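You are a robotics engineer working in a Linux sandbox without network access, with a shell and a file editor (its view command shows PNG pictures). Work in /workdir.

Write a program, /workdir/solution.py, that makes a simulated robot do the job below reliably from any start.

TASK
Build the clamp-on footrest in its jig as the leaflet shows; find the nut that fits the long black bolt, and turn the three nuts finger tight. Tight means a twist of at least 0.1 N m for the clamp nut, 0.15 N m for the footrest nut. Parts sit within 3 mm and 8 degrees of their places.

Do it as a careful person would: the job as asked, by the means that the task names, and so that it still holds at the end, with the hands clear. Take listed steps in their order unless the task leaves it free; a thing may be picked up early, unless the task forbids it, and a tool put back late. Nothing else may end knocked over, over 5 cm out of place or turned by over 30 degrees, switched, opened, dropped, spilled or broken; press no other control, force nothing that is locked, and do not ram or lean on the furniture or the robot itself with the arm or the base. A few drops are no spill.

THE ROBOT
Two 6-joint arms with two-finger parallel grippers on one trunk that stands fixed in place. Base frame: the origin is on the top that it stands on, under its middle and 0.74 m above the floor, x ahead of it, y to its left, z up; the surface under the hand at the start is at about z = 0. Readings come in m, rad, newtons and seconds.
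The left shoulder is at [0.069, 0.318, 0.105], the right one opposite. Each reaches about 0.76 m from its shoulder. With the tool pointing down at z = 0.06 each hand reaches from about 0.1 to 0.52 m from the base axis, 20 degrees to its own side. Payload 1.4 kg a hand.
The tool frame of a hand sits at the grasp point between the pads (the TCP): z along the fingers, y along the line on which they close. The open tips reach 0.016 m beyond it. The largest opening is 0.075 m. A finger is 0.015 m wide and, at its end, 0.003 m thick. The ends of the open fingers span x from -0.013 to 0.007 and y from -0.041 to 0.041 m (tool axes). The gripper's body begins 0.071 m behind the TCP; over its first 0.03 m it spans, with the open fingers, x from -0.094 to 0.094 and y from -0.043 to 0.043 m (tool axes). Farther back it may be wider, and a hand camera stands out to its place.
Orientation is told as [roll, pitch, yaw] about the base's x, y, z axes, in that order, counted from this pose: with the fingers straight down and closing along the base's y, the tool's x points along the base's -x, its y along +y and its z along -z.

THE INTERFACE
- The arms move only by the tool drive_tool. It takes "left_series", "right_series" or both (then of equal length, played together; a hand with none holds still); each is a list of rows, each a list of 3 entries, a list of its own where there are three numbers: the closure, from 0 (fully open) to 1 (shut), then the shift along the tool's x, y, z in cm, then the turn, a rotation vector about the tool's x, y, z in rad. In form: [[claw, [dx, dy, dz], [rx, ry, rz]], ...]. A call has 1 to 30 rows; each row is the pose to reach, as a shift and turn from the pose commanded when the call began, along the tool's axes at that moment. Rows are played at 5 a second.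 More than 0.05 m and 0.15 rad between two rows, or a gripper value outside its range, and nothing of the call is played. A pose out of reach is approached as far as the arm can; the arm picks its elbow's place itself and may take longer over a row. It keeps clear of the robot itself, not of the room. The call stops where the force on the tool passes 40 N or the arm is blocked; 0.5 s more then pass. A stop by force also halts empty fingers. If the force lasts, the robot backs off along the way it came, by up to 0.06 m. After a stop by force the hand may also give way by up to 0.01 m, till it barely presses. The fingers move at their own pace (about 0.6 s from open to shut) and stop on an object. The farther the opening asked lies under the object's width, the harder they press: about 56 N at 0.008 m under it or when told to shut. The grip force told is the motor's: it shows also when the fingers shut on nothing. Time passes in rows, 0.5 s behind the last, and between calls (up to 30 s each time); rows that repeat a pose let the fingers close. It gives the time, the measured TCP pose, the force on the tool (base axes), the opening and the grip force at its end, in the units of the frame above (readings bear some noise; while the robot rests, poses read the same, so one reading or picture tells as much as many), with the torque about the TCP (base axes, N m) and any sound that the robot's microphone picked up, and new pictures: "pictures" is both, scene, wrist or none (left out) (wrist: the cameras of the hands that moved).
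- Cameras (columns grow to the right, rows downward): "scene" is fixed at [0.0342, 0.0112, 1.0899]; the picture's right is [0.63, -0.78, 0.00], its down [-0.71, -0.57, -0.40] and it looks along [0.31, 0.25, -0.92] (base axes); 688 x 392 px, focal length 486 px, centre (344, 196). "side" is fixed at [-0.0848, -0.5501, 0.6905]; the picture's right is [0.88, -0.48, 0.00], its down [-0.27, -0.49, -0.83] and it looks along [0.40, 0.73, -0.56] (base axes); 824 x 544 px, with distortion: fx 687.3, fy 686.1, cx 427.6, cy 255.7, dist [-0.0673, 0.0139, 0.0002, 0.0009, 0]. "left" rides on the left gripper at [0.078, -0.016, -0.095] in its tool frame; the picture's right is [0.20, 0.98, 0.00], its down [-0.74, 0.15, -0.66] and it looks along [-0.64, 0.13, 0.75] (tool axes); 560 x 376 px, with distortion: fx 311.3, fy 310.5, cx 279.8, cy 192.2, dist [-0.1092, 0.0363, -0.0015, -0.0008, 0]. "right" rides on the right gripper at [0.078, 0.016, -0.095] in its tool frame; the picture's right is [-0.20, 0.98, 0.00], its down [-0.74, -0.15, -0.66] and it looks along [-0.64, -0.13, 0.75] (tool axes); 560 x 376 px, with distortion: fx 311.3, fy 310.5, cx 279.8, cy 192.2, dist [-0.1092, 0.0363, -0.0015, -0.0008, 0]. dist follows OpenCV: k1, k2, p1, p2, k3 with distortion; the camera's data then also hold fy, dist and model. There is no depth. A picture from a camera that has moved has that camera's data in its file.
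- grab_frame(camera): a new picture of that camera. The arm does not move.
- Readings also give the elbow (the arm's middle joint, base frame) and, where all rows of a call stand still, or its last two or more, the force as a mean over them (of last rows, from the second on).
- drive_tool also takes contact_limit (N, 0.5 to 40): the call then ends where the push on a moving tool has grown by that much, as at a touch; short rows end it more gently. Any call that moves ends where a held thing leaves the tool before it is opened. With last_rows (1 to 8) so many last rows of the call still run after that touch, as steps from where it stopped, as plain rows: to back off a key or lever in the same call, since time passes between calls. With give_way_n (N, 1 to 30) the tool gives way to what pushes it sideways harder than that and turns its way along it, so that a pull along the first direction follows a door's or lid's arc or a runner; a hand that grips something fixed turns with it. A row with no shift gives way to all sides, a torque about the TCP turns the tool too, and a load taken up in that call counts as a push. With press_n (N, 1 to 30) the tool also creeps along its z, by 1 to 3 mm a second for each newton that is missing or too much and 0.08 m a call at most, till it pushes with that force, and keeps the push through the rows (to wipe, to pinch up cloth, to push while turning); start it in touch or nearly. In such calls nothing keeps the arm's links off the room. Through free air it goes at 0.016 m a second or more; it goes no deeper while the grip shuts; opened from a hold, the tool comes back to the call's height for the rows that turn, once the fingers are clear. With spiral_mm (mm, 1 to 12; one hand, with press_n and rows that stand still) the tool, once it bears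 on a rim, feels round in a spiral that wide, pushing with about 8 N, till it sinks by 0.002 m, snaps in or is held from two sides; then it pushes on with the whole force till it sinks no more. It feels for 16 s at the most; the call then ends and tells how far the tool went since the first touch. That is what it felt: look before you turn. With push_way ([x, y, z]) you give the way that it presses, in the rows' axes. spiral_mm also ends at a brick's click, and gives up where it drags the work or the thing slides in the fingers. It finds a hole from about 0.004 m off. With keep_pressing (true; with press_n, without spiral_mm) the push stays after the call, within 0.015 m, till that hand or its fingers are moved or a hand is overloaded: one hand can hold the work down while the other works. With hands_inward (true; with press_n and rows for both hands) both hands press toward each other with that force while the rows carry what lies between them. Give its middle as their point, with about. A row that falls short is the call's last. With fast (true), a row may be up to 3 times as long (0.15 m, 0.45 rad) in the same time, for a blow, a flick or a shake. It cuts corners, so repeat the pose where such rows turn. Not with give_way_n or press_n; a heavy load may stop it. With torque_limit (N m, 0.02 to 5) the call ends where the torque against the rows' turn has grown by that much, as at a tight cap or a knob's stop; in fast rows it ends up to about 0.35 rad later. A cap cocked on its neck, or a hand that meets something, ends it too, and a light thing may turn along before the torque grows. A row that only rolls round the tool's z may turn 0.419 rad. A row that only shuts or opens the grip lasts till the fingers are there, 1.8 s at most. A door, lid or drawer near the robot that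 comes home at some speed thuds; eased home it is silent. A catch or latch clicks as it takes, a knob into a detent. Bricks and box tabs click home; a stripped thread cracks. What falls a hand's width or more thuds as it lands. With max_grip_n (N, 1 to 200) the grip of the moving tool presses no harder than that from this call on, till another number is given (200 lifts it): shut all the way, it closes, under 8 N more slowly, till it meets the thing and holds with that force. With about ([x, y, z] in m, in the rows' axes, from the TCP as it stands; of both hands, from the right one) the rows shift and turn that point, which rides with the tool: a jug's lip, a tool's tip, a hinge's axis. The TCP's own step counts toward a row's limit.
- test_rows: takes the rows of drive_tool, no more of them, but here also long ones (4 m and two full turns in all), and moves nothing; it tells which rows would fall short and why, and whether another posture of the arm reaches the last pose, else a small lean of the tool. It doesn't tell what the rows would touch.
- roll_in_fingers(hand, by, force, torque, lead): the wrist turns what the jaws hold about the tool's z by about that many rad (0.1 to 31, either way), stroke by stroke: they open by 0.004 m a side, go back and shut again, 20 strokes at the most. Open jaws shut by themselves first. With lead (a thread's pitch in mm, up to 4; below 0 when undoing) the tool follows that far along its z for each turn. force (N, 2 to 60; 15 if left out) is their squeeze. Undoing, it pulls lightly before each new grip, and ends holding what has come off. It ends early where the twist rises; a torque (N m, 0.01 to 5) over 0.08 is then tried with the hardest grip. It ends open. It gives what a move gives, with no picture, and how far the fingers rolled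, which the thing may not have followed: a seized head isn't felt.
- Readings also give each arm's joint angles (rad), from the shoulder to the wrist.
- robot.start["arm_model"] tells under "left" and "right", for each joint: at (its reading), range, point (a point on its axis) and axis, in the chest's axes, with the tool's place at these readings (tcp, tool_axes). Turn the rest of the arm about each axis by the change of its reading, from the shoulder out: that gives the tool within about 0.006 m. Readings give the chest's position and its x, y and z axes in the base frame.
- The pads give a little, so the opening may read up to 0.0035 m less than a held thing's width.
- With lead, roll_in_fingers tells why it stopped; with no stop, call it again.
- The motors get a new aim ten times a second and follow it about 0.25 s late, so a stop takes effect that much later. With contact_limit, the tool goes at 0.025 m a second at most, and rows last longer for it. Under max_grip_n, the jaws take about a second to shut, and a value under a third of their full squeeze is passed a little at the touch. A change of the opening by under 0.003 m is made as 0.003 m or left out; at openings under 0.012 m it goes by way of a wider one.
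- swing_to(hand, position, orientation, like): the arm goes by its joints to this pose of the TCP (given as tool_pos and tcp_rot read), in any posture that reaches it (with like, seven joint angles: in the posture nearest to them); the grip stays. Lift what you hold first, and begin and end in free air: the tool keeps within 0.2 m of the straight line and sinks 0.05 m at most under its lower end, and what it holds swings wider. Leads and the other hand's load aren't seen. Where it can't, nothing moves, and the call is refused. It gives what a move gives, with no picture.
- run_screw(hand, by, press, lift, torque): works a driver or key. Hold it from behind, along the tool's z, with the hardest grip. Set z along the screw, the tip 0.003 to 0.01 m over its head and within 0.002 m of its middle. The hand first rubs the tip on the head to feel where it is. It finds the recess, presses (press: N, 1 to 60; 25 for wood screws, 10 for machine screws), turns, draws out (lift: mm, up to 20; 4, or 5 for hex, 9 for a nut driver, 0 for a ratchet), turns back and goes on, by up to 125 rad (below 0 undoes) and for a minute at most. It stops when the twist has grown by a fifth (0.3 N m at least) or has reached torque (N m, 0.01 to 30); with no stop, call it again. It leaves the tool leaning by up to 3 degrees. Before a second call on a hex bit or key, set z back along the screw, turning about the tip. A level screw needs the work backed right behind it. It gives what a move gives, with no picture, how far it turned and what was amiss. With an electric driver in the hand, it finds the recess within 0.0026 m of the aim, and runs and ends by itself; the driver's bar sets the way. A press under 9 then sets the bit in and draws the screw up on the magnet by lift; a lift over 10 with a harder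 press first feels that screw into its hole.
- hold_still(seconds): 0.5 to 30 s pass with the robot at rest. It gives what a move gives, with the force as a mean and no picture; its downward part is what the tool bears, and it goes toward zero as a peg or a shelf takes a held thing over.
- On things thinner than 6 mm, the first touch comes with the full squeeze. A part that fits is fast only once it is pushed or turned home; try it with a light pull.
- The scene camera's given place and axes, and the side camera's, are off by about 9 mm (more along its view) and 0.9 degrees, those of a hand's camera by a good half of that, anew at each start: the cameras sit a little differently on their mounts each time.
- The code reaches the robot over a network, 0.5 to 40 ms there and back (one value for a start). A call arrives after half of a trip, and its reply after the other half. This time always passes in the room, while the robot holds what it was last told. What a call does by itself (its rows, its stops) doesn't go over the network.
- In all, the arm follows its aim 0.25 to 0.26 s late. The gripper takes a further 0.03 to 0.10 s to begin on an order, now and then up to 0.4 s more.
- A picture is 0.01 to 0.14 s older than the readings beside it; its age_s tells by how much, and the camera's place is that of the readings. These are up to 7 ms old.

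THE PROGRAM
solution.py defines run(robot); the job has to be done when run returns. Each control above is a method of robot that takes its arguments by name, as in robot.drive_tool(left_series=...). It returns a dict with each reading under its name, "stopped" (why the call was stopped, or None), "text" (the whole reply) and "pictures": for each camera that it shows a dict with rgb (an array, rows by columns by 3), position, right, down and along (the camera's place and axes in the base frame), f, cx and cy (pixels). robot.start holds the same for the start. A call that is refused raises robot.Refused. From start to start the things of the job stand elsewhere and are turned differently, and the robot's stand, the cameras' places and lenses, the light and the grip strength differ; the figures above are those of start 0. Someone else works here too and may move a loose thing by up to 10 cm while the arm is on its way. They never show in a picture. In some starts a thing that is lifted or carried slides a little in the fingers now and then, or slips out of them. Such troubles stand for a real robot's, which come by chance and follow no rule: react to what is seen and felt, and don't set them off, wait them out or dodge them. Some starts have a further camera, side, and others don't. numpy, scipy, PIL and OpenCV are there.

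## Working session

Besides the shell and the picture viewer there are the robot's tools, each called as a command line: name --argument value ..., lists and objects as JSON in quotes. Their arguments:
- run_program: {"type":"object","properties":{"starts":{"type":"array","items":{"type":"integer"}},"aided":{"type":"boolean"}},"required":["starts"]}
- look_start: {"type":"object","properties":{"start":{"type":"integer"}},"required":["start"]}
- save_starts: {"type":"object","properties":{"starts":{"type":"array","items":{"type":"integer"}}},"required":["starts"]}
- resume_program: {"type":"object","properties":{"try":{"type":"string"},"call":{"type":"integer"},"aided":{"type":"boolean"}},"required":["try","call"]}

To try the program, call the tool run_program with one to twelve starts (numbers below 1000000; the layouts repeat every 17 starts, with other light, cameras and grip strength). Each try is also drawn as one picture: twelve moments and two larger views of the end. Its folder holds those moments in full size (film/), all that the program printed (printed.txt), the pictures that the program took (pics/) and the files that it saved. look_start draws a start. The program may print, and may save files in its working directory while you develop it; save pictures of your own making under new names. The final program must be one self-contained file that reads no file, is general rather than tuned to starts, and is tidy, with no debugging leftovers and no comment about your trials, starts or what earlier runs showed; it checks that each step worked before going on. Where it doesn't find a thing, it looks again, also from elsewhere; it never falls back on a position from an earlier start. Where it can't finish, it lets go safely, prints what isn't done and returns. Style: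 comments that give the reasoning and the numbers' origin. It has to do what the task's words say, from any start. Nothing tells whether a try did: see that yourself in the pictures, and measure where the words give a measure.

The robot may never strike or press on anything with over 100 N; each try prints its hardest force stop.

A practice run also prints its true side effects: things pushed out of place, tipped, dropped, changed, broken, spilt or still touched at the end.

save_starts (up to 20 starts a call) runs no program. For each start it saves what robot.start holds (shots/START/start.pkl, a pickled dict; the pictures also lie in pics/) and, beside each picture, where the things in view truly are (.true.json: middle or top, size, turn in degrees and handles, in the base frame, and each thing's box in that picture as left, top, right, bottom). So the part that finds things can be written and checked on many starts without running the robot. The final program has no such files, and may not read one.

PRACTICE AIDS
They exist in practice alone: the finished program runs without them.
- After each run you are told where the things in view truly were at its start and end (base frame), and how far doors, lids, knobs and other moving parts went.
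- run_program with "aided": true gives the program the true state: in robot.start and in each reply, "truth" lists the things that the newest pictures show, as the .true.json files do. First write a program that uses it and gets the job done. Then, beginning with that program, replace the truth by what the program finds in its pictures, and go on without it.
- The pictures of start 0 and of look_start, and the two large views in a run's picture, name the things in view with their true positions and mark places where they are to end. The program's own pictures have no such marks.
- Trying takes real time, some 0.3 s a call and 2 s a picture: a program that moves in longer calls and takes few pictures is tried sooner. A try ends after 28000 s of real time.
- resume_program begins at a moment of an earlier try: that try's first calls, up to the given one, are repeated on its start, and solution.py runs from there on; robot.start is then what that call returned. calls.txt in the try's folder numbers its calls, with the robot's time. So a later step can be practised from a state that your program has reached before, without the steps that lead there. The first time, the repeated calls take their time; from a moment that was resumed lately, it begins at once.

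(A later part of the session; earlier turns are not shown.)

run_program --starts '[142,143,144,147,180,181]' --aided true

```text
start 142: the program ran to its end; ended at 2572 s after 1152 calls; force stops 1, the hardest at 40 N; side effects: none; picture: runs/038_start142/film.png
truly, at the start (base frame, m): clamp u-bolt middle [0.233, 0.285, 0.033], turned -90.0 degrees; long black footrest bolt middle [0.24, 0.382, 0.053], turned -120.0 degrees; crash bar tube middle [0.418, 0.356, 0.014], turned -76.0 degrees; clamp saddle middle [0.141, 0.199, 0.007], turned -100.0 degrees; footrest bracket middle [0.251, 0.161, 0.011], turned -86.0 degrees; footrest rubber middle [0.459, 0.082, 0.036], turned 153.0 degrees; footrest washer middle [0.375, 0.016, 0.002], turned -87.0 degrees; clamp nut middle [0.164, 0.34, 0.006], turned 40.0 degrees; clamp nut middle [0.247, 0.008, 0.006], turned 46.0 degrees; footrest nut middle [0.454, -0.05, 0.007], turned -17.0 degrees; large bezel middle [0.343, -0.285, 0.007], turned -90.0 degrees; small bezel middle [0.338, -0.203, 0.007], turned -90.0 degrees; speedometer middle [0.25, -0.29, 0.013], turned -90.0 degrees; fuel gauge middle [0.25, -0.211, 0.013], turned -90.0 degrees; warning bulb middle [0.223, -0.366, 0.016], turned -90.0 degrees; warning bulb middle [0.223, -0.408, 0.016], turned -90.0 degrees
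truly, at the end (base frame, m): clamp u-bolt middle [0.348, 0.16, 0.043], turned -90.0 degrees; long black footrest bolt middle [0.348, 0.088, 0.099], turned -155.0 degrees; crash bar tube middle [0.348, 0.161, 0.034], turned -90.0 degrees; clamp saddle middle [0.348, 0.161, 0.049], turned -90.0 degrees; footrest bracket middle [0.348, 0.133, 0.059], turned -90.0 degrees; footrest rubber middle [0.347, 0.088, 0.098], turned 99.0 degrees; footrest washer middle [0.348, 0.088, 0.135], turned -68.0 degrees; clamp nut middle [0.348, 0.179, 0.074], turned 35.0 degrees; clamp nut middle [0.348, 0.141, 0.074], turned 6.0 degrees; footrest nut middle [0.348, 0.088, 0.155], turned 156.0 degrees; warning bulb middle [0.223, -0.45, 0.016], turned -90.0 degrees; warning bulb middle [0.223, -0.408, 0.016], turned -90.0 degrees; warning bulb middle [0.223, -0.366, 0.016], turned -90.0 degrees; speedometer middle [0.25, -0.29, 0.013], turned -90.0 degrees; large bezel middle [0.343, -0.285, 0.007], turned -90.0 degrees; fuel gauge middle [0.25, -0.211, 0.013], turned -90.0 degrees
DROP bolt 1.0 [349.3,85.2,89.4] jig [-0.6,-45.1]
Trouble: the left arm stopped: stopped in row 5 (left hand): the held thing left the tool;
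TROUBLE dropped at [347.5,87.1,182.3]
Trouble: the left arm stopped: stopped in row 1 (left hand): the force on the tool passed 
Trouble: the left arm stopped: stopped in row 25 (left hand): the held thing left the tool
TROUBLE dropped at [227.7,132.5,115.5]
DROP clamp nut 0.0 [192.5,364.0,46.1] jig [-158.7,232.9]
TROUBLE dropped at [192.8,365.1,67.3]
DROP footrest nut 1.0 [348.7,84.9,192.0] jig [-1.2,-45.4]
TROUBLE dropped at [345.0,86.2,213.3]
DONE

start 143: the program ran to its end; ended at 826 s after 366 calls; force stops 0; side effects: none; picture: runs/038_start143/film.png
truly, at the start (base frame, m): clamp u-bolt middle [0.233, 0.585, 0.033], turned -90.0 degrees; long black footrest bolt middle [0.19, 0.564, 0.053], turned -81.0 degrees; crash bar tube middle [0.123, 0.575, 0.014], turned -177.0 degrees; clamp saddle middle [0.15, 0.468, 0.007], turned -82.0 degrees; footrest bracket middle [0.241, 0.318, 0.003], turned -94.0 degrees; footrest rubber middle [0.461, 0.526, 0.036], turned 162.0 degrees; footrest washer middle [0.47, 0.308, 0.002], turned -119.0 degrees; clamp nut middle [0.268, 0.172, 0.006], turned -163.0 degrees; clamp nut middle [0.394, 0.168, 0.006], turned 97.0 degrees; footrest nut middle [0.451, 0.24, 0.007], turned -169.0 degrees; oversize nut middle [0.313, 0.305, 0.008], turned -50.0 degrees; undersize nut middle [0.313, 0.245, 0.007], turned -70.0 degrees; small bezel middle [0.338, 0.097, 0.007], turned -90.0 degrees; leaflet middle [0.607, -0.155, 0.133], turned -90.0 degrees; warning bulb middle [0.223, -0.15, 0.016], turned -90.0 degrees; friction plate middle [0.408, -0.535, 0.012], turned -90.0 degrees
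truly, at the end (base frame, m): clamp u-bolt middle [0.235, 0.611, 0.006], turned 42.0 degrees; long black footrest bolt middle [0.348, 0.388, 0.099], turned -86.0 degrees; crash bar tube middle [0.133, 0.641, 0.014], turned 174.0 degrees; clamp saddle middle [0.15, 0.468, 0.007], turned -82.0 degrees; footrest bracket middle [0.241, 0.318, 0.003], turned -94.0 degrees; footrest rubber middle [0.461, 0.526, 0.036], turned 162.0 degrees; footrest washer middle [0.47, 0.308, 0.002], turned -119.0 degrees; clamp nut middle [0.268, 0.172, 0.006], turned -163.0 degrees; clamp nut middle [0.394, 0.168, 0.006], turned 97.0 degrees; footrest nut middle [0.451, 0.24, 0.007], turned -169.0 degrees; friction plate middle [0.275, -0.535, 0.012], turned -90.0 degrees; friction plate middle [0.142, -0.535, 0.012], turned -90.0 degrees; friction plate middle [0.408, -0.535, 0.012], turned -90.0 degrees; lifter plate middle [0.138, -0.646, 0.013], turned -90.0 degrees; oversize nut middle [0.313, 0.305, 0.008], turned -50.0 degrees; undersize nut middle [0.313, 0.245, 0.007], turned -70.0 degrees
DROP U-bolt 0.0 [237.0,585.5,45.4] jig [-112.9,151.6]
TROUBLE dropped at [234.9,586.5,105.6]
Trouble: something is in the fingers' way at the U-bolt
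FAILED U-bolt given up after 8 tries

start 144: the program ran to its end; ended at 2849 s after 1239 calls; force stops 0; side effects: fr rubber on the floor; picture: runs/038_start144/film.png
truly, at the start (base frame, m): clamp u-bolt middle [0.233, 0.285, 0.033], turned -90.0 degrees; long black footrest bolt middle [0.2, 0.35, 0.053], turned -104.0 degrees; crash bar tube middle [0.462, 0.234, 0.014], turned -175.0 degrees; clamp saddle middle [0.323, 0.368, 0.007], turned 6.0 degrees; footrest bracket middle [0.229, 0.13, 0.013], turned -99.0 degrees; footrest rubber middle [0.465, 0.381, 0.036], turned 129.0 degrees; footrest washer middle [0.475, -0.014, 0.002], turned -97.0 degrees; clamp nut middle [0.269, 0.236, 0.006], turned -27.0 degrees; clamp nut middle [0.258, -0.056, 0.006], turned 112.0 degrees; footrest nut middle [0.482, 0.13, 0.007], turned -38.0 degrees; large bezel middle [0.343, -0.285, 0.007], turned -90.0 degrees; small bezel middle [0.338, -0.203, 0.007], turned -90.0 degrees; speedometer middle [0.25, -0.29, 0.013], turned -90.0 degrees; fuel gauge middle [0.25, -0.211, 0.013], turned -90.0 degrees; leaflet middle [0.607, -0.455, 0.133], turned -90.0 degrees; undersize nut middle [0.313, -0.055, 0.007], turned -70.0 degrees
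truly, at the end (base frame, m): clamp u-bolt middle [0.347, 0.159, 0.042], turned -90.0 degrees; long black footrest bolt middle [0.348, 0.088, 0.099], turned 148.0 degrees; crash bar tube middle [0.349, 0.16, 0.034], turned 90.0 degrees; clamp saddle middle [0.347, 0.16, 0.049], turned -89.0 degrees; footrest bracket middle [0.347, 0.133, 0.059], turned -89.0 degrees; footrest rubber middle [0.418, 0.573, -0.723], turned -172.0 degrees; footrest washer middle [0.475, -0.014, 0.002], turned -97.0 degrees; clamp nut middle [0.346, 0.14, 0.074], turned -54.0 degrees; clamp nut middle [0.346, 0.178, 0.074], turned 33.0 degrees; footrest nut middle [0.482, 0.13, 0.007], turned -38.0 degrees; warning bulb middle [0.223, -0.45, 0.016], turned -90.0 degrees; warning bulb middle [0.223, -0.408, 0.016], turned -90.0 degrees; speedometer middle [0.25, -0.29, 0.013], turned -90.0 degrees; large bezel middle [0.343, -0.285, 0.007], turned -90.0 degrees; fuel gauge middle [0.25, -0.211, 0.013], turned -90.0 degrees; small bezel middle [0.338, -0.203, 0.007], turned -90.0 degrees
truly, parts that move: door lever turns from 0 (shut) to 40 (open) degrees: -0 at the start, -0 to -0 on the way, -0 at the end
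Trouble: the left arm stopped: stopped in row 8 (left hand): the held thing left the tool;
TROUBLE dropped at [230.7,283.6,89.7]
DROP U-bolt 1.0 [349.8,159.1,70.5] jig [0.5,27.9]
TROUBLE dropped at [346.7,159.5,130.3]
DROP bracket 0.5 [313.8,118.5,148.8] jig [-35.6,-12.7]
TROUBLE dropped at [313.2,113.2,162.2]
DROP rubber 0.5 [437.3,217.2,126.7] jig [88.2,85.7]
TROUBLE dropped at [436.9,216.7,162.4]
Trouble: no rubber is to be seen
FAILED rubber given up after 8 tries

start 147: the program ran to its end; ended at 2235 s after 1013 calls; force stops 0; side effects: none; picture: runs/038_start147/film.png
truly, at the start (base frame, m): clamp u-bolt middle [0.233, 0.285, 0.033], turned -90.0 degrees; long black footrest bolt middle [0.19, 0.361, 0.053], turned -107.0 degrees; crash bar tube middle [0.119, 0.081, 0.014], turned -28.0 degrees; clamp saddle middle [0.468, 0.18, 0.007], turned -72.0 degrees; footrest bracket middle [0.242, 0.046, 0.009], turned -76.0 degrees; footrest rubber middle [0.285, 0.376, 0.036], turned 148.0 degrees; footrest washer middle [0.417, -0.033, 0.002], turned -103.0 degrees; clamp nut middle [0.194, 0.201, 0.006], turned -80.0 degrees; clamp nut middle [0.286, -0.14, 0.006], turned -169.0 degrees; footrest nut middle [0.2, -0.052, 0.007], turned -62.0 degrees; large bezel middle [0.343, -0.285, 0.007], turned -90.0 degrees; small bezel middle [0.338, -0.203, 0.007], turned -90.0 degrees; speedometer middle [0.25, -0.29, 0.013], turned -90.0 degrees; fuel gauge middle [0.25, -0.211, 0.013], turned -90.0 degrees; leaflet middle [0.607, -0.455, 0.133], turned -90.0 degrees; undersize nut middle [0.313, -0.055, 0.007], turned -70.0 degrees
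truly, at the end (base frame, m): clamp u-bolt middle [0.348, 0.16, 0.042], turned -91.0 degrees; long black footrest bolt middle [0.348, 0.088, 0.099], turned -155.0 degrees; crash bar tube middle [0.348, 0.159, 0.034], turned 90.0 degrees; clamp saddle middle [0.347, 0.159, 0.049], turned -91.0 degrees; footrest bracket middle [0.348, 0.133, 0.059], turned -90.0 degrees; footrest rubber middle [0.348, 0.088, 0.098], turned 115.0 degrees; footrest washer middle [0.348, 0.088, 0.135], turned -34.0 degrees; clamp nut middle [0.348, 0.141, 0.074], turned -174.0 degrees; clamp nut middle [0.348, 0.179, 0.074], turned 93.0 degrees; footrest nut middle [0.348, 0.088, 0.155], turned 155.0 degrees; speedometer middle [0.25, -0.29, 0.013], turned -90.0 degrees; large bezel middle [0.343, -0.285, 0.007], turned -90.0 degrees; fuel gauge middle [0.25, -0.211, 0.013], turned -90.0 degrees; small bezel middle [0.338, -0.203, 0.007], turned -90.0 degrees; leaflet middle [0.607, -0.455, 0.133], turned -90.0 degrees; friction plate middle [0.275, -0.835, 0.012], turned -90.0 degrees
DROP bolt 0.85 [352.0,98.5,131.2] jig [4.5,-33.3]
TROUBLE dropped at [343.9,104.2,205.8]
DROP saddle 0.0 [453.7,182.6,19.1] jig [105.0,52.3]
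TROUBLE dropped at [454.1,185.2,41.4]
Trouble: the left hand has come down on something
DROP clamp nut 0.85 [348.1,176.0,188.4] jig [-0.5,44.2]
TROUBLE dropped at [345.6,176.0,212.8]
DROP footrest nut 0.5 [275.2,-5.4,99.7] jig [-70.8,-138.2]
TROUBLE dropped at [274.0,-5.7,122.2]
DONE

start 180: the program ran to its end; ended at 1326 s after 537 calls; force stops 0; side effects: none; picture: runs/038_start180/film.png
truly, at the start (base frame, m): clamp u-bolt middle [0.183, 0.235, 0.033], turned -90.0 degrees; long black footrest bolt middle [0.268, 0.298, 0.053], turned -87.0 degrees; crash bar tube middle [0.073, 0.109, 0.014], turned -127.0 degrees; clamp saddle middle [0.354, 0.31, 0.007], turned 133.0 degrees; footrest bracket middle [0.178, 0.052, 0.012], turned -108.0 degrees; footrest rubber middle [0.33, 0.172, 0.036], turned 145.0 degrees; footrest washer middle [0.336, -0.104, 0.002], turned -88.0 degrees; clamp nut middle [0.27, 0.199, 0.006], turned 162.0 degrees; clamp nut middle [0.156, -0.092, 0.006], turned -141.0 degrees; footrest nut middle [0.457, -0.151, 0.007], turned -95.0 degrees; large bezel middle [0.293, -0.335, 0.007], turned -90.0 degrees; small bezel middle [0.288, -0.253, 0.007], turned -90.0 degrees; leaflet middle [0.516, 0.148, 0.133], turned -91.0 degrees; fuel gauge middle [0.2, -0.261, 0.013], turned -90.0 degrees; speedometer middle [0.2, -0.34, 0.013], turned -90.0 degrees; undersize nut middle [0.263, -0.105, 0.007], turned -70.0 degrees
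truly, at the end (base frame, m): clamp u-bolt middle [0.183, 0.235, 0.033], turned -90.0 degrees; long black footrest bolt middle [0.274, 0.165, 0.017], turned -90.0 degrees; crash bar tube middle [0.073, 0.109, 0.014], turned -127.0 degrees; clamp saddle middle [0.354, 0.31, 0.007], turned 133.0 degrees; footrest bracket middle [0.178, 0.052, 0.012], turned -108.0 degrees; footrest rubber middle [0.396, 0.218, 0.017], turned -8.0 degrees; footrest washer middle [0.336, -0.104, 0.002], turned -88.0 degrees; clamp nut middle [0.267, 0.199, 0.006], turned 166.0 degrees; clamp nut middle [0.156, -0.092, 0.006], turned -141.0 degrees; footrest nut middle [0.457, -0.151, 0.007], turned -95.0 degrees; warning bulb middle [0.173, -0.458, 0.016], turned -90.0 degrees; warning bulb middle [0.173, -0.5, 0.016], turned -90.0 degrees; warning bulb middle [0.173, -0.416, 0.016], turned -90.0 degrees; speedometer middle [0.2, -0.34, 0.013], turned -90.0 degrees; large bezel middle [0.293, -0.335, 0.007], turned -90.0 degrees; fuel gauge middle [0.2, -0.261, 0.013], turned -90.0 degrees
truly, parts that move: door lever turns from 0 (shut) to 40 (open) degrees: -0 at the start, -0 to -0 on the way, -0 at the end
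DROP bolt 0.85 [302.8,30.7,154.1] jig [3.1,-48.3]
TROUBLE dropped at [295.0,38.2,228.8]
Trouble: the bolt has moved
Trouble: something is in the fingers' way at the bolt
Trouble: the fingers missed the bolt: they read 25.6 mm
Trouble: something is in the fingers' way at the bolt
Trouble: the fingers missed the bolt: they read 25.6 mm
Trouble: something is in the fingers' way at the bolt
FAILED bolt given up after 8 tries

start 181: the program ran to its end; ended at 2561 s after 1120 calls; force stops 0; side effects: none; picture: runs/038_start181/film.png
truly, at the start (base frame, m): clamp u-bolt middle [0.233, 0.285, 0.033], turned -90.0 degrees; long black footrest bolt middle [0.19, 0.361, 0.053], turned -107.0 degrees; crash bar tube middle [0.119, 0.081, 0.014], turned -28.0 degrees; clamp saddle middle [0.468, 0.18, 0.007], turned -72.0 degrees; footrest bracket middle [0.242, 0.046, 0.009], turned -76.0 degrees; footrest rubber middle [0.285, 0.376, 0.036], turned 148.0 degrees; footrest washer middle [0.417, -0.033, 0.002], turned -103.0 degrees; clamp nut middle [0.194, 0.201, 0.006], turned -80.0 degrees; clamp nut middle [0.286, -0.14, 0.006], turned -169.0 degrees; footrest nut middle [0.2, -0.052, 0.007], turned -62.0 degrees; large bezel middle [0.343, -0.285, 0.007], turned -90.0 degrees; small bezel middle [0.338, -0.203, 0.007], turned -90.0 degrees; speedometer middle [0.25, -0.29, 0.013], turned -90.0 degrees; fuel gauge middle [0.25, -0.211, 0.013], turned -90.0 degrees; leaflet middle [0.607, -0.455, 0.133], turned -90.0 degrees; undersize nut middle [0.313, -0.055, 0.007], turned -70.0 degrees
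truly, at the end (base frame, m): clamp u-bolt middle [0.348, 0.16, 0.042], turned -91.0 degrees; long black footrest bolt middle [0.348, 0.088, 0.099], turned 25.0 degrees; crash bar tube middle [0.348, 0.16, 0.034], turned 90.0 degrees; clamp saddle middle [0.348, 0.16, 0.049], turned -90.0 degrees; footrest bracket middle [0.348, 0.133, 0.059], turned -90.0 degrees; footrest rubber middle [0.347, 0.088, 0.098], turned 34.0 degrees; footrest washer middle [0.348, 0.088, 0.135], turned -43.0 degrees; clamp nut middle [0.347, 0.141, 0.074], turned -108.0 degrees; clamp nut middle [0.348, 0.179, 0.075], turned -152.0 degrees; footrest nut middle [0.348, 0.088, 0.155], turned 42.0 degrees; speedometer middle [0.25, -0.29, 0.013], turned -90.0 degrees; large bezel middle [0.343, -0.285, 0.007], turned -90.0 degrees; fuel gauge middle [0.25, -0.211, 0.013], turned -90.0 degrees; small bezel middle [0.338, -0.203, 0.007], turned -90.0 degrees; leaflet middle [0.607, -0.455, 0.133], turned -90.0 degrees; friction plate middle [0.275, -0.835, 0.012], turned -90.0 degrees
DROP bolt 0.0 [187.4,360.1,42.8] jig [-163.2,226.3]
TROUBLE dropped at [187.2,357.0,103.9]
DROP saddle 0.5 [407.7,165.2,69.2] jig [58.9,33.4]
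TROUBLE dropped at [405.5,164.7,91.0]
DROP clamp nut 0.85 [347.7,180.4,186.0] jig [-1.3,48.0]
TROUBLE dropped at [344.7,180.4,206.4]
DROP footrest nut 0.0 [203.0,-46.2,33.7] jig [-143.7,-179.9]
TROUBLE dropped at [201.0,-48.1,55.5]
Trouble: the fingers missed the footrest nut: they read 12.9 mm
Trouble: the fingers missed the footrest nut: they read 13.3 mm
Trouble: the fingers missed the footrest nut: they read 0.0 mm
Trouble: the footrest nut has moved
DONE
```

```bash
cd /workdir; f() { grep -v "^ sight\|^  miss" runs/038_start$1/notes.txt | cut -c1-170; }; echo == 143; f 143 | awk '/DROP/{f=1} f' | head -24; echo == 180; f 180 | awk '/DROP/{f=1} f' | head -48
```

```text
== 143
DROP U-bolt 0.0 [237.0,585.5,45.4] jig [-112.9,151.6]
Trouble: test drop
TROUBLE dropped at [234.9,586.5,105.6]
seek U-bolt 0.14 7 [('[236.8,612.9,5.6]', 0.69, 'P'), ('[405.7,740.2,33.5]', 0.43, ''), ('[221.8,600.9,33.5]', 0.4, '')]
inspect U-bolt 5 [0.59] U-bolt [256.9,590.9,6.6] 1.61 P 
U-bolt plan 0.96 pitch -1.1 [-0.6,-11.9,48.3] slant 0
 over 0.52 [-0.5,-0.5,0.0]
 at [-0.3,-0.1,8.8] 0.6 [-1.5, -1.0, 4.8]
Trouble: something is in the fingers' way at the U-bolt
inspect U-bolt 5 [0.63] U-bolt [257.2,590.6,7.6] 1.6 P 
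U-bolt plan 2.35 pitch -1.1 [9.0,-11.6,48.2] slant 0
 over 0.61 [0.5,-1.0,0.0]
 at [-0.4,-0.2,9.0] 0.6 [-1.1, -1.1, 4.6]
Trouble: something is in the fingers' way at the U-bolt
inspect U-bolt 5 [0.64] U-bolt [257.9,591.4,7.5] 1.61 P 
U-bolt plan 3.16 pitch -1.1 [-5.4,-11.0,48.2] slant 0
 over 0.54 [1.0,-1.5,0.0]
 at [-0.2,-0.1,8.1] 0.6 [-1.0, -1.3, 4.9]
Trouble: something is in the fingers' way at the U-bolt
inspect U-bolt 5 [0.62] U-bolt [257.5,590.7,7.6] 1.61 P 
U-bolt plan 4.84 pitch -1.1 [8.9,-11.9,48.2] slant 0
 over 0.59 [0.5,-0.5,0.0]
 at [-0.6,-0.2,8.6] 0.6 [-1.6, -1.4, 5.1]
Trouble: something is in the fingers' way at the U-bolt
== 180
DROP bolt 0.85 [302.8,30.7,154.1] jig [3.1,-48.3]
Trouble: test drop
TROUBLE dropped at [295.0,38.2,228.8]
 seated bolt 0.13 [-2.8,0.2,-0.5] tilt 0.11
 seated bolt 0.09 [3.0,1.1,6.1] tilt 0.66
seek bolt 0.14 7 [('[281.9,163.0,7.9]', 0.62, ''), ('[287.4,193.1,7.9]', 0.47, ''), ('[358.5,76.7,7.8]', 0.31, 'P')]
inspect bolt 3 [0.51] bolt [276.4,109.5,9.8] 1.61  
bring left bolt 1.07 lean 0.80 slant 0 width 38.5
 over 0.23 [1.5,-2.0,0.0]
Trouble: the bolt has moved
inspect bolt 3 [0.5] bolt [264.8,112.8,9.8] 1.61  
bring left bolt 0.73 lean 0.60 slant 0 width 12.0
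 over 0.3 [0.5,-1.5,0.0]
 at [-0.4,-1.1,8.4] 0.6 [-0.2, -0.2, 6.4]
Trouble: something is in the fingers' way at the bolt
inspect bolt 3 [0.51] bolt [263.9,112.9,9.8] 1.61  
seek bolt 0.14 6 [('[196.0,40.9,7.9]', 0.35, ''), ('[370.8,177.7,7.9]', 0.25, ''), ('[253.4,216.2,7.9]', 0.24, '')]
seek bolt 0.28 19 [('[74.1,112.4,7.9]', 0.46, ''), ('[164.2,66.5,7.9]', 0.42, ''), ('[380.2,240.0,7.9]', 0.39, '')]
inspect bolt 3 [0.51] bolt [33.9,142.9,9.8] 1.61  F
inspect bolt 3 [0.25] bolt [190.2,111.8,9.8] 1.61  F
inspect bolt 3 [0.24] bolt [380.9,282.3,9.8] 1.61  
seek bolt 0.14 21 [('[419.9,206.6,7.9]', 0.43, ''), ('[195.2,257.2,7.9]', 0.38, ''), ('[105.2,292.4,7.9]', 0.34, '')]
inspect bolt 3 [0.35] bolt [427.8,247.1,9.8] 1.61  F
inspect bolt 3 [0.18] bolt [186.8,201.4,9.8] 1.61  
seek bolt 0.5 39 [('[618.8,393.4,52.5]', 0.27, ''), ('[582.0,395.2,52.5]', 0.24, ''), ('[583.9,394.6,52.5]', 0.24, '')]
bring left bolt 1.23 lean 0.70 slant 0 width 65.0
 over 0.23 [1.0,-3.5,0.0]
 at [1.5,0.1,2.5] 0.5 [0.5, 0.8, 2.6]
Trouble: the fingers missed the bolt: they read 25.6 mm
inspect bolt 3 [0.5] bolt [259.4,110.4,9.8] 1.61  
seek bolt 0.14 7 [('[387.4,182.2,52.5]', 0.21, ''), ('[191.5,45.2,7.9]', 0.2, ''), ('[263.4,114.5,35.5]', 0.18, 'P')]
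seek bolt 0.28 20 [('[462.1,-157.1,52.5]', 0.32, ''), ('[383.7,185.5,52.5]', 0.3, ''), ('[402.4,246.7,52.5]', 0.26, '')]
seek bolt 0.14 22 [('[385.6,184.1,52.5]', 0.36, ''), ('[394.3,183.3,52.5]', 0.24, ''), ('[408.7,244.1,52.5]', 0.23, '')]
inspect bolt 3 [0.13] bolt [388.6,182.1,0.0] 0.0  
seek bolt 0.5 38 [('[107.6,314.1,7.9]', 0.32, ''), ('[100.6,345.0,7.9]', 0.32, ''), ('[461.1,-155.5,52.5]', 0.31, '')]
bring left bolt 1.38 lean 0.60 slant 0 width 12.0
 over 0.48 [-2.5,-0.5,0.0]
 at [-0.1,-2.2,8.0] 0.6 [-1.5, -2.0, 3.8]
Trouble: something is in the fingers' way at the bolt
inspect bolt 3 [0.6] bolt [261.4,110.3,9.8] 1.61  
bring left bolt 1.51 lean 0.70 slant 0 width 65.0
 over 0.54 [-1.0,-3.5,0.0]
 at [-0.9,-1.1,7.8] 0.6 [-2.6, 0.5, 4.8]
Trouble: something is in the fingers' way at the bolt
inspect bolt 3 [0.59] bolt [262.1,109.9,9.8] 1.61  
bring left bolt 2.36 lean 0.60 slant 0 width 38.5
 over 0.31 [1.5,-1.5,0.0]
 at [-0.3,0.4,2.4] 0.6 [1.3, 2.0, 4.1]
```

```bash
cd /workdir; f() { grep -v "^ sight\|^  miss" runs/038_start$1/notes.txt | cut -c1-170; }; echo == 142; f 142 | grep -B8 -A4 "passed its limit"; echo == 181; f 181 | awk '/DROP footrest/{f=1} f' | head -42
```

```text
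== 142
TROUBLE dropped at [347.5,87.1,182.3]
 seated bolt 0.05 [-2.9,-2.8,1.8] tilt 0.38
 seated bolt 0.11 [1.5,-1.7,3.7] tilt 0.76
seek bolt 0.14 6 [('[331.3,135.6,41.2]', 0.83, 'P'), ('[235.6,262.2,52.5]', 0.33, ''), ('[491.1,109.4,7.9]', 0.28, '')]
inspect bolt 5 [0.7] bolt [353.2,93.9,65.3] 2.04 P F
bring left bolt 1.50 lean 0.90 slant 0 width 65.0
 over 0.64 [1.5,0.5,0.0]
 at [0.6,0.2,-0.1] 12.3 [0.3, -0.2, 2.5]
Trouble: the left arm stopped: stopped in row 1 (left hand): the force on the tool passed its limit at 40 N (the readings are from after the stop); the commanded pose is 
inspect bolt 5 [0.24] bolt [357.8,99.8,68.5] 2.06 P F
seek bolt 0.14 7 [('[340.9,159.4,33.8]', 0.8, 'P'), ('[238.8,260.9,52.5]', 0.34, ''), ('[237.7,225.6,52.5]', 0.24, '')]
inspect bolt 5 [0.68] bolt [365.1,115.8,49.9] 1.88 P F
bring left bolt 1.19 lean 0.70 slant 0 width 65.0
== 181
DROP footrest nut 0.0 [203.0,-46.2,33.7] jig [-143.7,-179.9]
Trouble: test drop
TROUBLE dropped at [201.0,-48.1,55.5]
inspect oversize nut 3 [0.52 0.52 0.71 0.43] oversize nut [313.7,4.8,0.0] 0.0  
inspect undersize nut 3 [0.39 0.47 0.34 0.65] undersize nut [313.4,-55.6,0.0] 0.0  
seek footrest nut 0.14 6 [('[186.4,-24.4,11.1]', 0.68, ''), ('[186.6,-25.1,11.8]', 0.63, 'P'), ('[351.8,-208.8,7.0]', 0.5, '')]
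inspect footrest nut 3 [0.26 0.37 0.32 0.33] footrest nut [193.4,-30.6,13.0] 1.84  
bring left footrest nut 0.93 lean 0.30 slant 0 width 65.0
 over 0.47 [-2.0,0.0,0.0]
 at [-0.1,0.1,1.1] 2.6 [0.9, 0.7, 3.3]
Trouble: the fingers missed the footrest nut: they read 12.9 mm
inspect footrest nut 3 [0.07 0.1  0.1  0.12] undersize nut [194.0,-23.5,13.0] 3.14  
seek footrest nut 0.14 6 [('[204.9,-7.9,11.1]', 0.7, ''), ('[205.8,-7.1,12.2]', 0.63, 'P'), ('[350.8,-207.8,7.0]', 0.49, '')]
inspect footrest nut 3 [0.28 0.49 0.33 0.35] footrest nut [201.6,-13.5,13.0] 1.84  
bring left footrest nut 1.09 lean 0.50 slant 0 width 43.7
 over 0.47 [0.0,1.0,0.0]
 at [0.2,-0.1,3.1] 0.6 [0.6, 1.4, 3.2]
Trouble: the fingers missed the footrest nut: they read 13.3 mm
inspect footrest nut 3 [0.26 0.21 0.2  0.22] washer [197.4,0.1,5.5] 0.37  
seek footrest nut 0.14 6 [('[351.8,-207.8,7.0]', 0.51, ''), ('[197.6,4.2,11.2]', 0.33, 'P'), ('[348.8,-202.1,7.0]', 0.32, '')]
inspect footrest nut 3 [0.43 0.27 0.28 0.25] washer [344.8,-204.7,5.6] 0.32  
seek footrest nut 0.28 18 [('[521.5,-262.6,7.0]', 0.45, ''), ('[197.7,2.6,11.1]', 0.36, ''), ('[521.8,-300.8,7.0]', 0.34, '')]
inspect footrest nut 3 [0.3  0.17 0.16 0.18] washer [518.1,-268.7,7.7] 0.59  
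inspect footrest nut 3 [0.28 0.36 0.3  0.28] footrest nut [198.2,-4.1,13.0] 1.84  
bring left footrest nut 0.34 lean 0.10 slant 0 width 42.2
 over 0.61 [-1.0,-1.5,0.0]
 at [0.1,-0.3,2.3] 0.7 [-1.7, 0.8, 3.8]
 held 0.25 0.19 0.5 -0.5
put down footrest nut [338.0,346.7,20.7] 0.54
 held 0.36 0.36 -3.5 -3.5
inspect footrest nut 3 [0.12 0.1  0.08 0.06] washer [330.5,345.0,8.4] 0.55  
seek footrest nut 0.14 6 [('[318.0,339.7,11.1]', 0.77, ''), ('[318.3,339.7,10.9]', 0.65, 'P'), ('[162.5,449.4,7.0]', 0.28, '')]
inspect footrest nut 3 [0.3  0.48 0.33 0.42] footrest nut [323.6,341.8,13.0] 1.84  
bring left footrest nut 0.51 lean 0.70 slant 0 width 26.0
 over 0.53 [-1.5,0.0,0.0]
 at [0.2,0.6,-0.4] 4.3 [0.4, 0.7, 3.2]
Trouble: the fingers missed the footrest nut: they read 0.0 mm
inspect footrest nut 3 [0.03 0.02 0.02 0.02] washer [316.0,345.5,8.4] 0.55  
seek footrest nut 0.14 6 [('[417.6,346.7,7.0]', 0.85, ''), ('[418.0,347.0,7.5]', 0.59, 'P'), ('[162.1,449.0,7.0]', 0.37, '')]
inspect footrest nut 3 [0.46 0.67 0.42 0.54] footrest nut [418.7,348.1,-0.0] 0.0  
footrest nut plan 0.06 pitch -0.3 [-3.2,0.0,21.6] slant 0
 over 0.03 [4.5,-3.0,0.0]
```

```bash
cd /workdir && ls && cat final.py && ls runs | tail -20
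```

```text
__pycache__
build.py
cfg.py
dev.py
devrun.py
e.py
e1.py
e2.py
e3.py
e4.py
ed.py
edge.py
exp1.py
exp2.py
exp3.py
exp4.py
exp5.py
exp6.py
final.py
fingfit.py
jigfit.py
k1.py
k2.py
k3.py
k4.py
k5.py
kin.py
kinfit.py
lib.py
mk.sh
mont.py
o1
off.py
offl.py
old
p1.py
p2.py
p3.py
p4.py
p5.py
partfit.py
pics
rp.py
runs
ry.py
selfit.py
selfm.pkl
selfx.npy
shapefit.py
shapes.py
shots
solution.py
src
start0
t.py
t10.py
t11.py
t12.py
t13.py
t14.py
t15.py
t16.py
t17.py
t18.py
t19.py
t2.py
t20.py
t21.py
t22.py
t23.py
t24.py
t25.py
t26.py
t27.py
t28.py
t29.py
t3.py
t30.py
t31.py
t32.py
t33.py
t34.py
t35.py
t36.py
t37.py
t38.py
t39.py
t4.py
t40.py
t41.py
t42.py
t43.py
t44.py
t45.py
t46.py
t47.py
t48.py
t49.py
t5.py
t50.py
t51.py
t52.py
t53.py
t54.py
t55.py
t56.py
t57.py
t58.py
t59.py
t6.py
t60.py
t61.py
t62.py
t63.py
t7.py
t8.py
t9.py
tr.py
truthtab.py
v
vis.py
"""writes the self-contained solution.py: src without the notes"""
import ast,glob,re,sys
text=''.join(open(f).read() for f in sorted(glob.glob('src/*.py')))
lines=text.split('\n'); drop=set()
for n in ast.walk(ast.parse(text)):
    if isinstance(n,ast.Expr) and isinstance(n.value,ast.Call):
        f=n.value.func
        if (isinstance(f,ast.Name) and f.id=='note') or (isinstance(f,ast.Attribute) and f.attr=='note'):
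            drop|=set(range(n.lineno-1,n.end_lineno))
drop|={i for i,l in enumerate(lines) if l.rstrip().endswith('# DEV')}
out='\n'.join(l for i,l in enumerate(lines) if i not in drop)
tree=ast.parse(out)
assert not re.search(r'\b(note|mm)\(',out),re.findall(r'.*\b(?:note|mm)\(.*',out)
for fn in ast.walk(tree):
    if isinstance(fn,ast.FunctionDef):
        st={n.id for n in ast.walk(fn) if isinstance(n,ast.Name) and isinstance(n.ctx,ast.Store)}|{a.arg for a in fn.args.args}|{h.name for h in ast.walk(fn) if isinstance(h,ast.ExceptHandler) and h.name}
        ld={n.id for n in ast.walk(fn) if isinstance(n,ast.Name) and isinstance(n.ctx,ast.Load)}
        u=st-ld-{'_','self'}
        if u: print('unused in',fn.name,u)
names=[n.name for n in ast.walk(tree) if isinstance(n,(ast.FunctionDef,ast.ClassDef))]+[t.id for n in tree.body if isinstance(n,ast.Assign) for x in n.targets for t in ast.walk(x) if isinstance(t,ast.Name)]
for n in names:
    if len(re.findall(r'\b'+n+r'\b',out))<2 and not n.startswith('__'): print('never used:',n)
for i,l in enumerate(out.split('\n')):
    if len(l)>130: print('long',i+1,len(l))
open(sys.argv[1] if len(sys.argv)>1 else 'solution.py','w').write(out); print(out.count('\n'),'lines')
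035_start140
035_start144
035_start150
036_start150
037_start137
037_start171
037_start172
037_start173
037_start174
037_start175
037_start176
037_start177
037_start178
037_start179
038_start142
038_start143
038_start144
038_start147
038_start180
038_start181
```

```bash
cd /workdir && python3 final.py && mkdir -p old/final_039 && cp solution.py old/final_039/ && cp -r src old/src_039 && grep -n -i -E "truth|start [0-9]|trial|debug|pickle|open\(" solution.py | head -20
```

```text
2841 lines
1562:    trials, span = [], 6 * MM + 0.09 * SHAPES[kind].radius
1570:        trials.append(thing)
1571:    trials = sorted(trials, key=lambda thing: -thing.score)[:3]
1572:    for thing in trials:
1576:    return max(trials, key=lambda thing: thing.score - 0.03 * (tilt_of(thing.rest) > 0.05))
1645:        trials = moved(poses[:, None] @ pose(shape.centre), nudges * (np.arange(60) > 0)[:, None]) @ pose(-shape.centre)
1646:        poses = trials[np.arange(len(poses)), filled(trials).argmax(1)]
1894:        trial = Thing(part.kind, T, part.shape)
1895:        trial.T = locate(trial, views, [2 * MM, 0.3 * MM, 2 * MM, 0.01, 0.04, 0.015], (5, 4, 3, 2, 2), others, pads)
1896:        return trial.T, scan(trial, views, np.zeros((1, 3)))[1] * min(shown(trial.T) / shown(part.T) / 0.8, 1)
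1898:    def merit(trial):
1903:        slide = norm(apply(trial[0], part.shape.points) - apply(part.T, part.shape.points), axis=1).mean()
1904:        slide += 25 * MM * norm(turn_of(inv(part.T) @ trial[0]))
1905:        return trial[1] - 0.08 * ramp(slide, 3 * MM, 7 * MM) - 3 * slide
2065:        def trial(kind):
2071:        trials = [trial(kind) for kind in RIVALS.get(suspect.kind, [suspect.kind])]
2072:        thing = max(trials, key=lambda thing: thing.score)
```

run_program --starts '[190]'

```text
start 190: the program ran to its end; ended at 2388 s after 1135 calls; force stops 0; side effects: none; picture: runs/039_start190/film.png
truly, at the start (base frame, m): clamp u-bolt middle [0.233, 0.385, 0.033], turned -90.0 degrees; long black footrest bolt middle [0.197, 0.475, 0.053], turned -104.0 degrees; crash bar tube middle [0.401, 0.464, 0.014], turned 122.0 degrees; clamp saddle middle [0.139, 0.384, 0.007], turned 140.0 degrees; footrest bracket middle [0.252, 0.139, 0.009], turned -87.0 degrees; footrest rubber middle [0.267, 0.474, 0.036], turned -94.0 degrees; footrest washer middle [0.39, 0.053, 0.002], turned -100.0 degrees; clamp nut middle [0.155, 0.309, 0.006], turned 24.0 degrees; clamp nut middle [0.038, 0.131, 0.006], turned -94.0 degrees; footrest nut middle [0.213, 0.042, 0.007], turned -10.0 degrees; large bezel middle [0.343, -0.185, 0.007], turned -90.0 degrees; warning bulb middle [0.223, -0.308, 0.016], turned -90.0 degrees; warning bulb middle [0.223, -0.266, 0.016], turned -90.0 degrees; warning bulb middle [0.223, -0.35, 0.016], turned -90.0 degrees; leaflet middle [0.607, -0.355, 0.133], turned -90.0 degrees; speedometer middle [0.25, -0.19, 0.013], turned -90.0 degrees
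truly, at the end (base frame, m): clamp u-bolt middle [0.348, 0.26, 0.043], turned -90.0 degrees; long black footrest bolt middle [0.348, 0.188, 0.099], turned 85.0 degrees; crash bar tube middle [0.348, 0.259, 0.034], turned 90.0 degrees; clamp saddle middle [0.349, 0.259, 0.049], turned -90.0 degrees; footrest bracket middle [0.348, 0.233, 0.059], turned -91.0 degrees; footrest rubber middle [0.348, 0.187, 0.098], turned 158.0 degrees; footrest washer middle [0.348, 0.188, 0.135], turned -123.0 degrees; clamp nut middle [0.348, 0.279, 0.067], turned 52.0 degrees; clamp nut middle [0.348, 0.241, 0.067], turned -90.0 degrees; footrest nut middle [0.348, 0.188, 0.143], turned -58.0 degrees; warning bulb middle [0.223, -0.35, 0.016], turned -90.0 degrees; warning bulb middle [0.223, -0.308, 0.016], turned -90.0 degrees; warning bulb middle [0.223, -0.266, 0.016], turned -90.0 degrees; friction plate middle [0.275, -0.735, 0.012], turned -90.0 degrees; friction plate middle [0.142, -0.735, 0.012], turned -90.0 degrees; speedometer middle [0.25, -0.19, 0.013], turned -90.0 degrees
The footrest is built, and its three nuts are tight.
```

View /workdir/runs/039_start190/film.png

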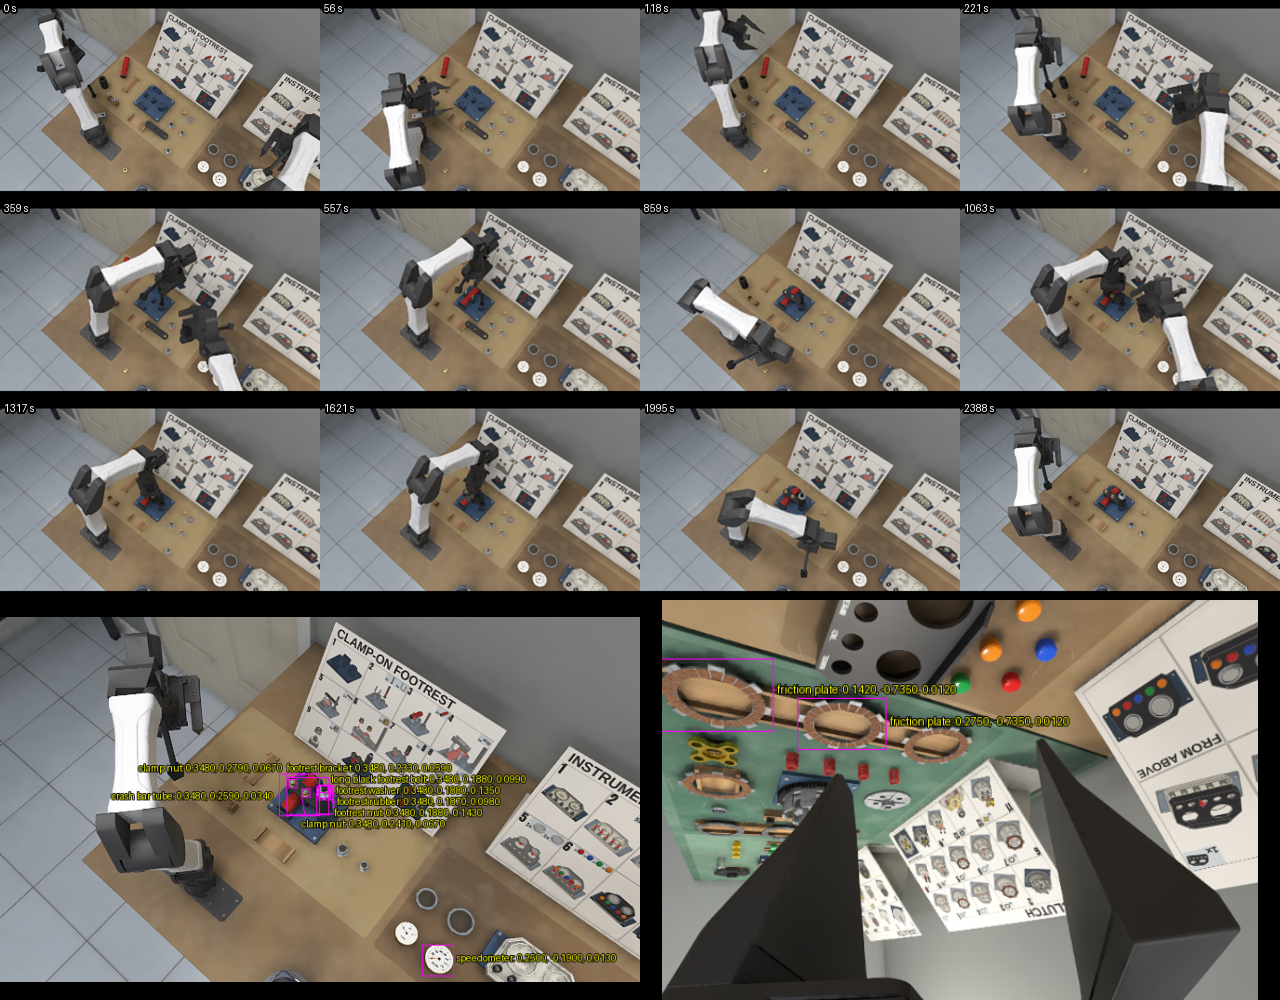

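```bash
cd /workdir && cat runs/039_start190/printed.txt && cmp solution.py old/final_039/solution.py && tail -40 runs/039_start190/calls.txt | cut -c1-200
```

```text
The footrest is built, and its three nuts are tight.
1096 2308.8 s drive_tool
1097 2309.9 s drive_tool
1098 2309.9 s grab_frame
1099 2315.8 s drive_tool
1100 2315.8 s grab_frame
1101 2320.2 s drive_tool
1102 2320.2 s grab_frame
1103 2323.5 s drive_tool
1104 2330.3 s drive_tool
1105 2335.0 s drive_tool
1106 2335.0 s grab_frame
1107 2337.3 s drive_tool
1108 2338.4 s drive_tool
1109 2339.7 s drive_tool
1110 2340.8 s drive_tool
1111 2341.5 s swing_to
1112 2344.0 s drive_tool
1113 2345.9 s drive_tool
1114 2347.6 s drive_tool
1115 2347.6 s grab_frame
1116 2349.7 s drive_tool
1117 2350.8 s drive_tool
1118 2351.9 s drive_tool
1119 2353.0 s drive_tool
1120 2354.0 s drive_tool
1121 2355.1 s drive_tool
1122 2355.8 s swing_to
1123 2358.3 s drive_tool
1124 2360.1 s drive_tool
1125 2362.3 s drive_tool
1126 2363.8 s drive_tool
1127 2363.8 s grab_frame
1128 2368.5 s drive_tool
1129 2368.5 s grab_frame
1130 2374.5 s drive_tool
1131 2374.5 s grab_frame
1132 2377.2 s drive_tool
1133 2379.0 s drive_tool
1134 2385.5 s drive_tool
1135 2387.6 s drive_tool
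```

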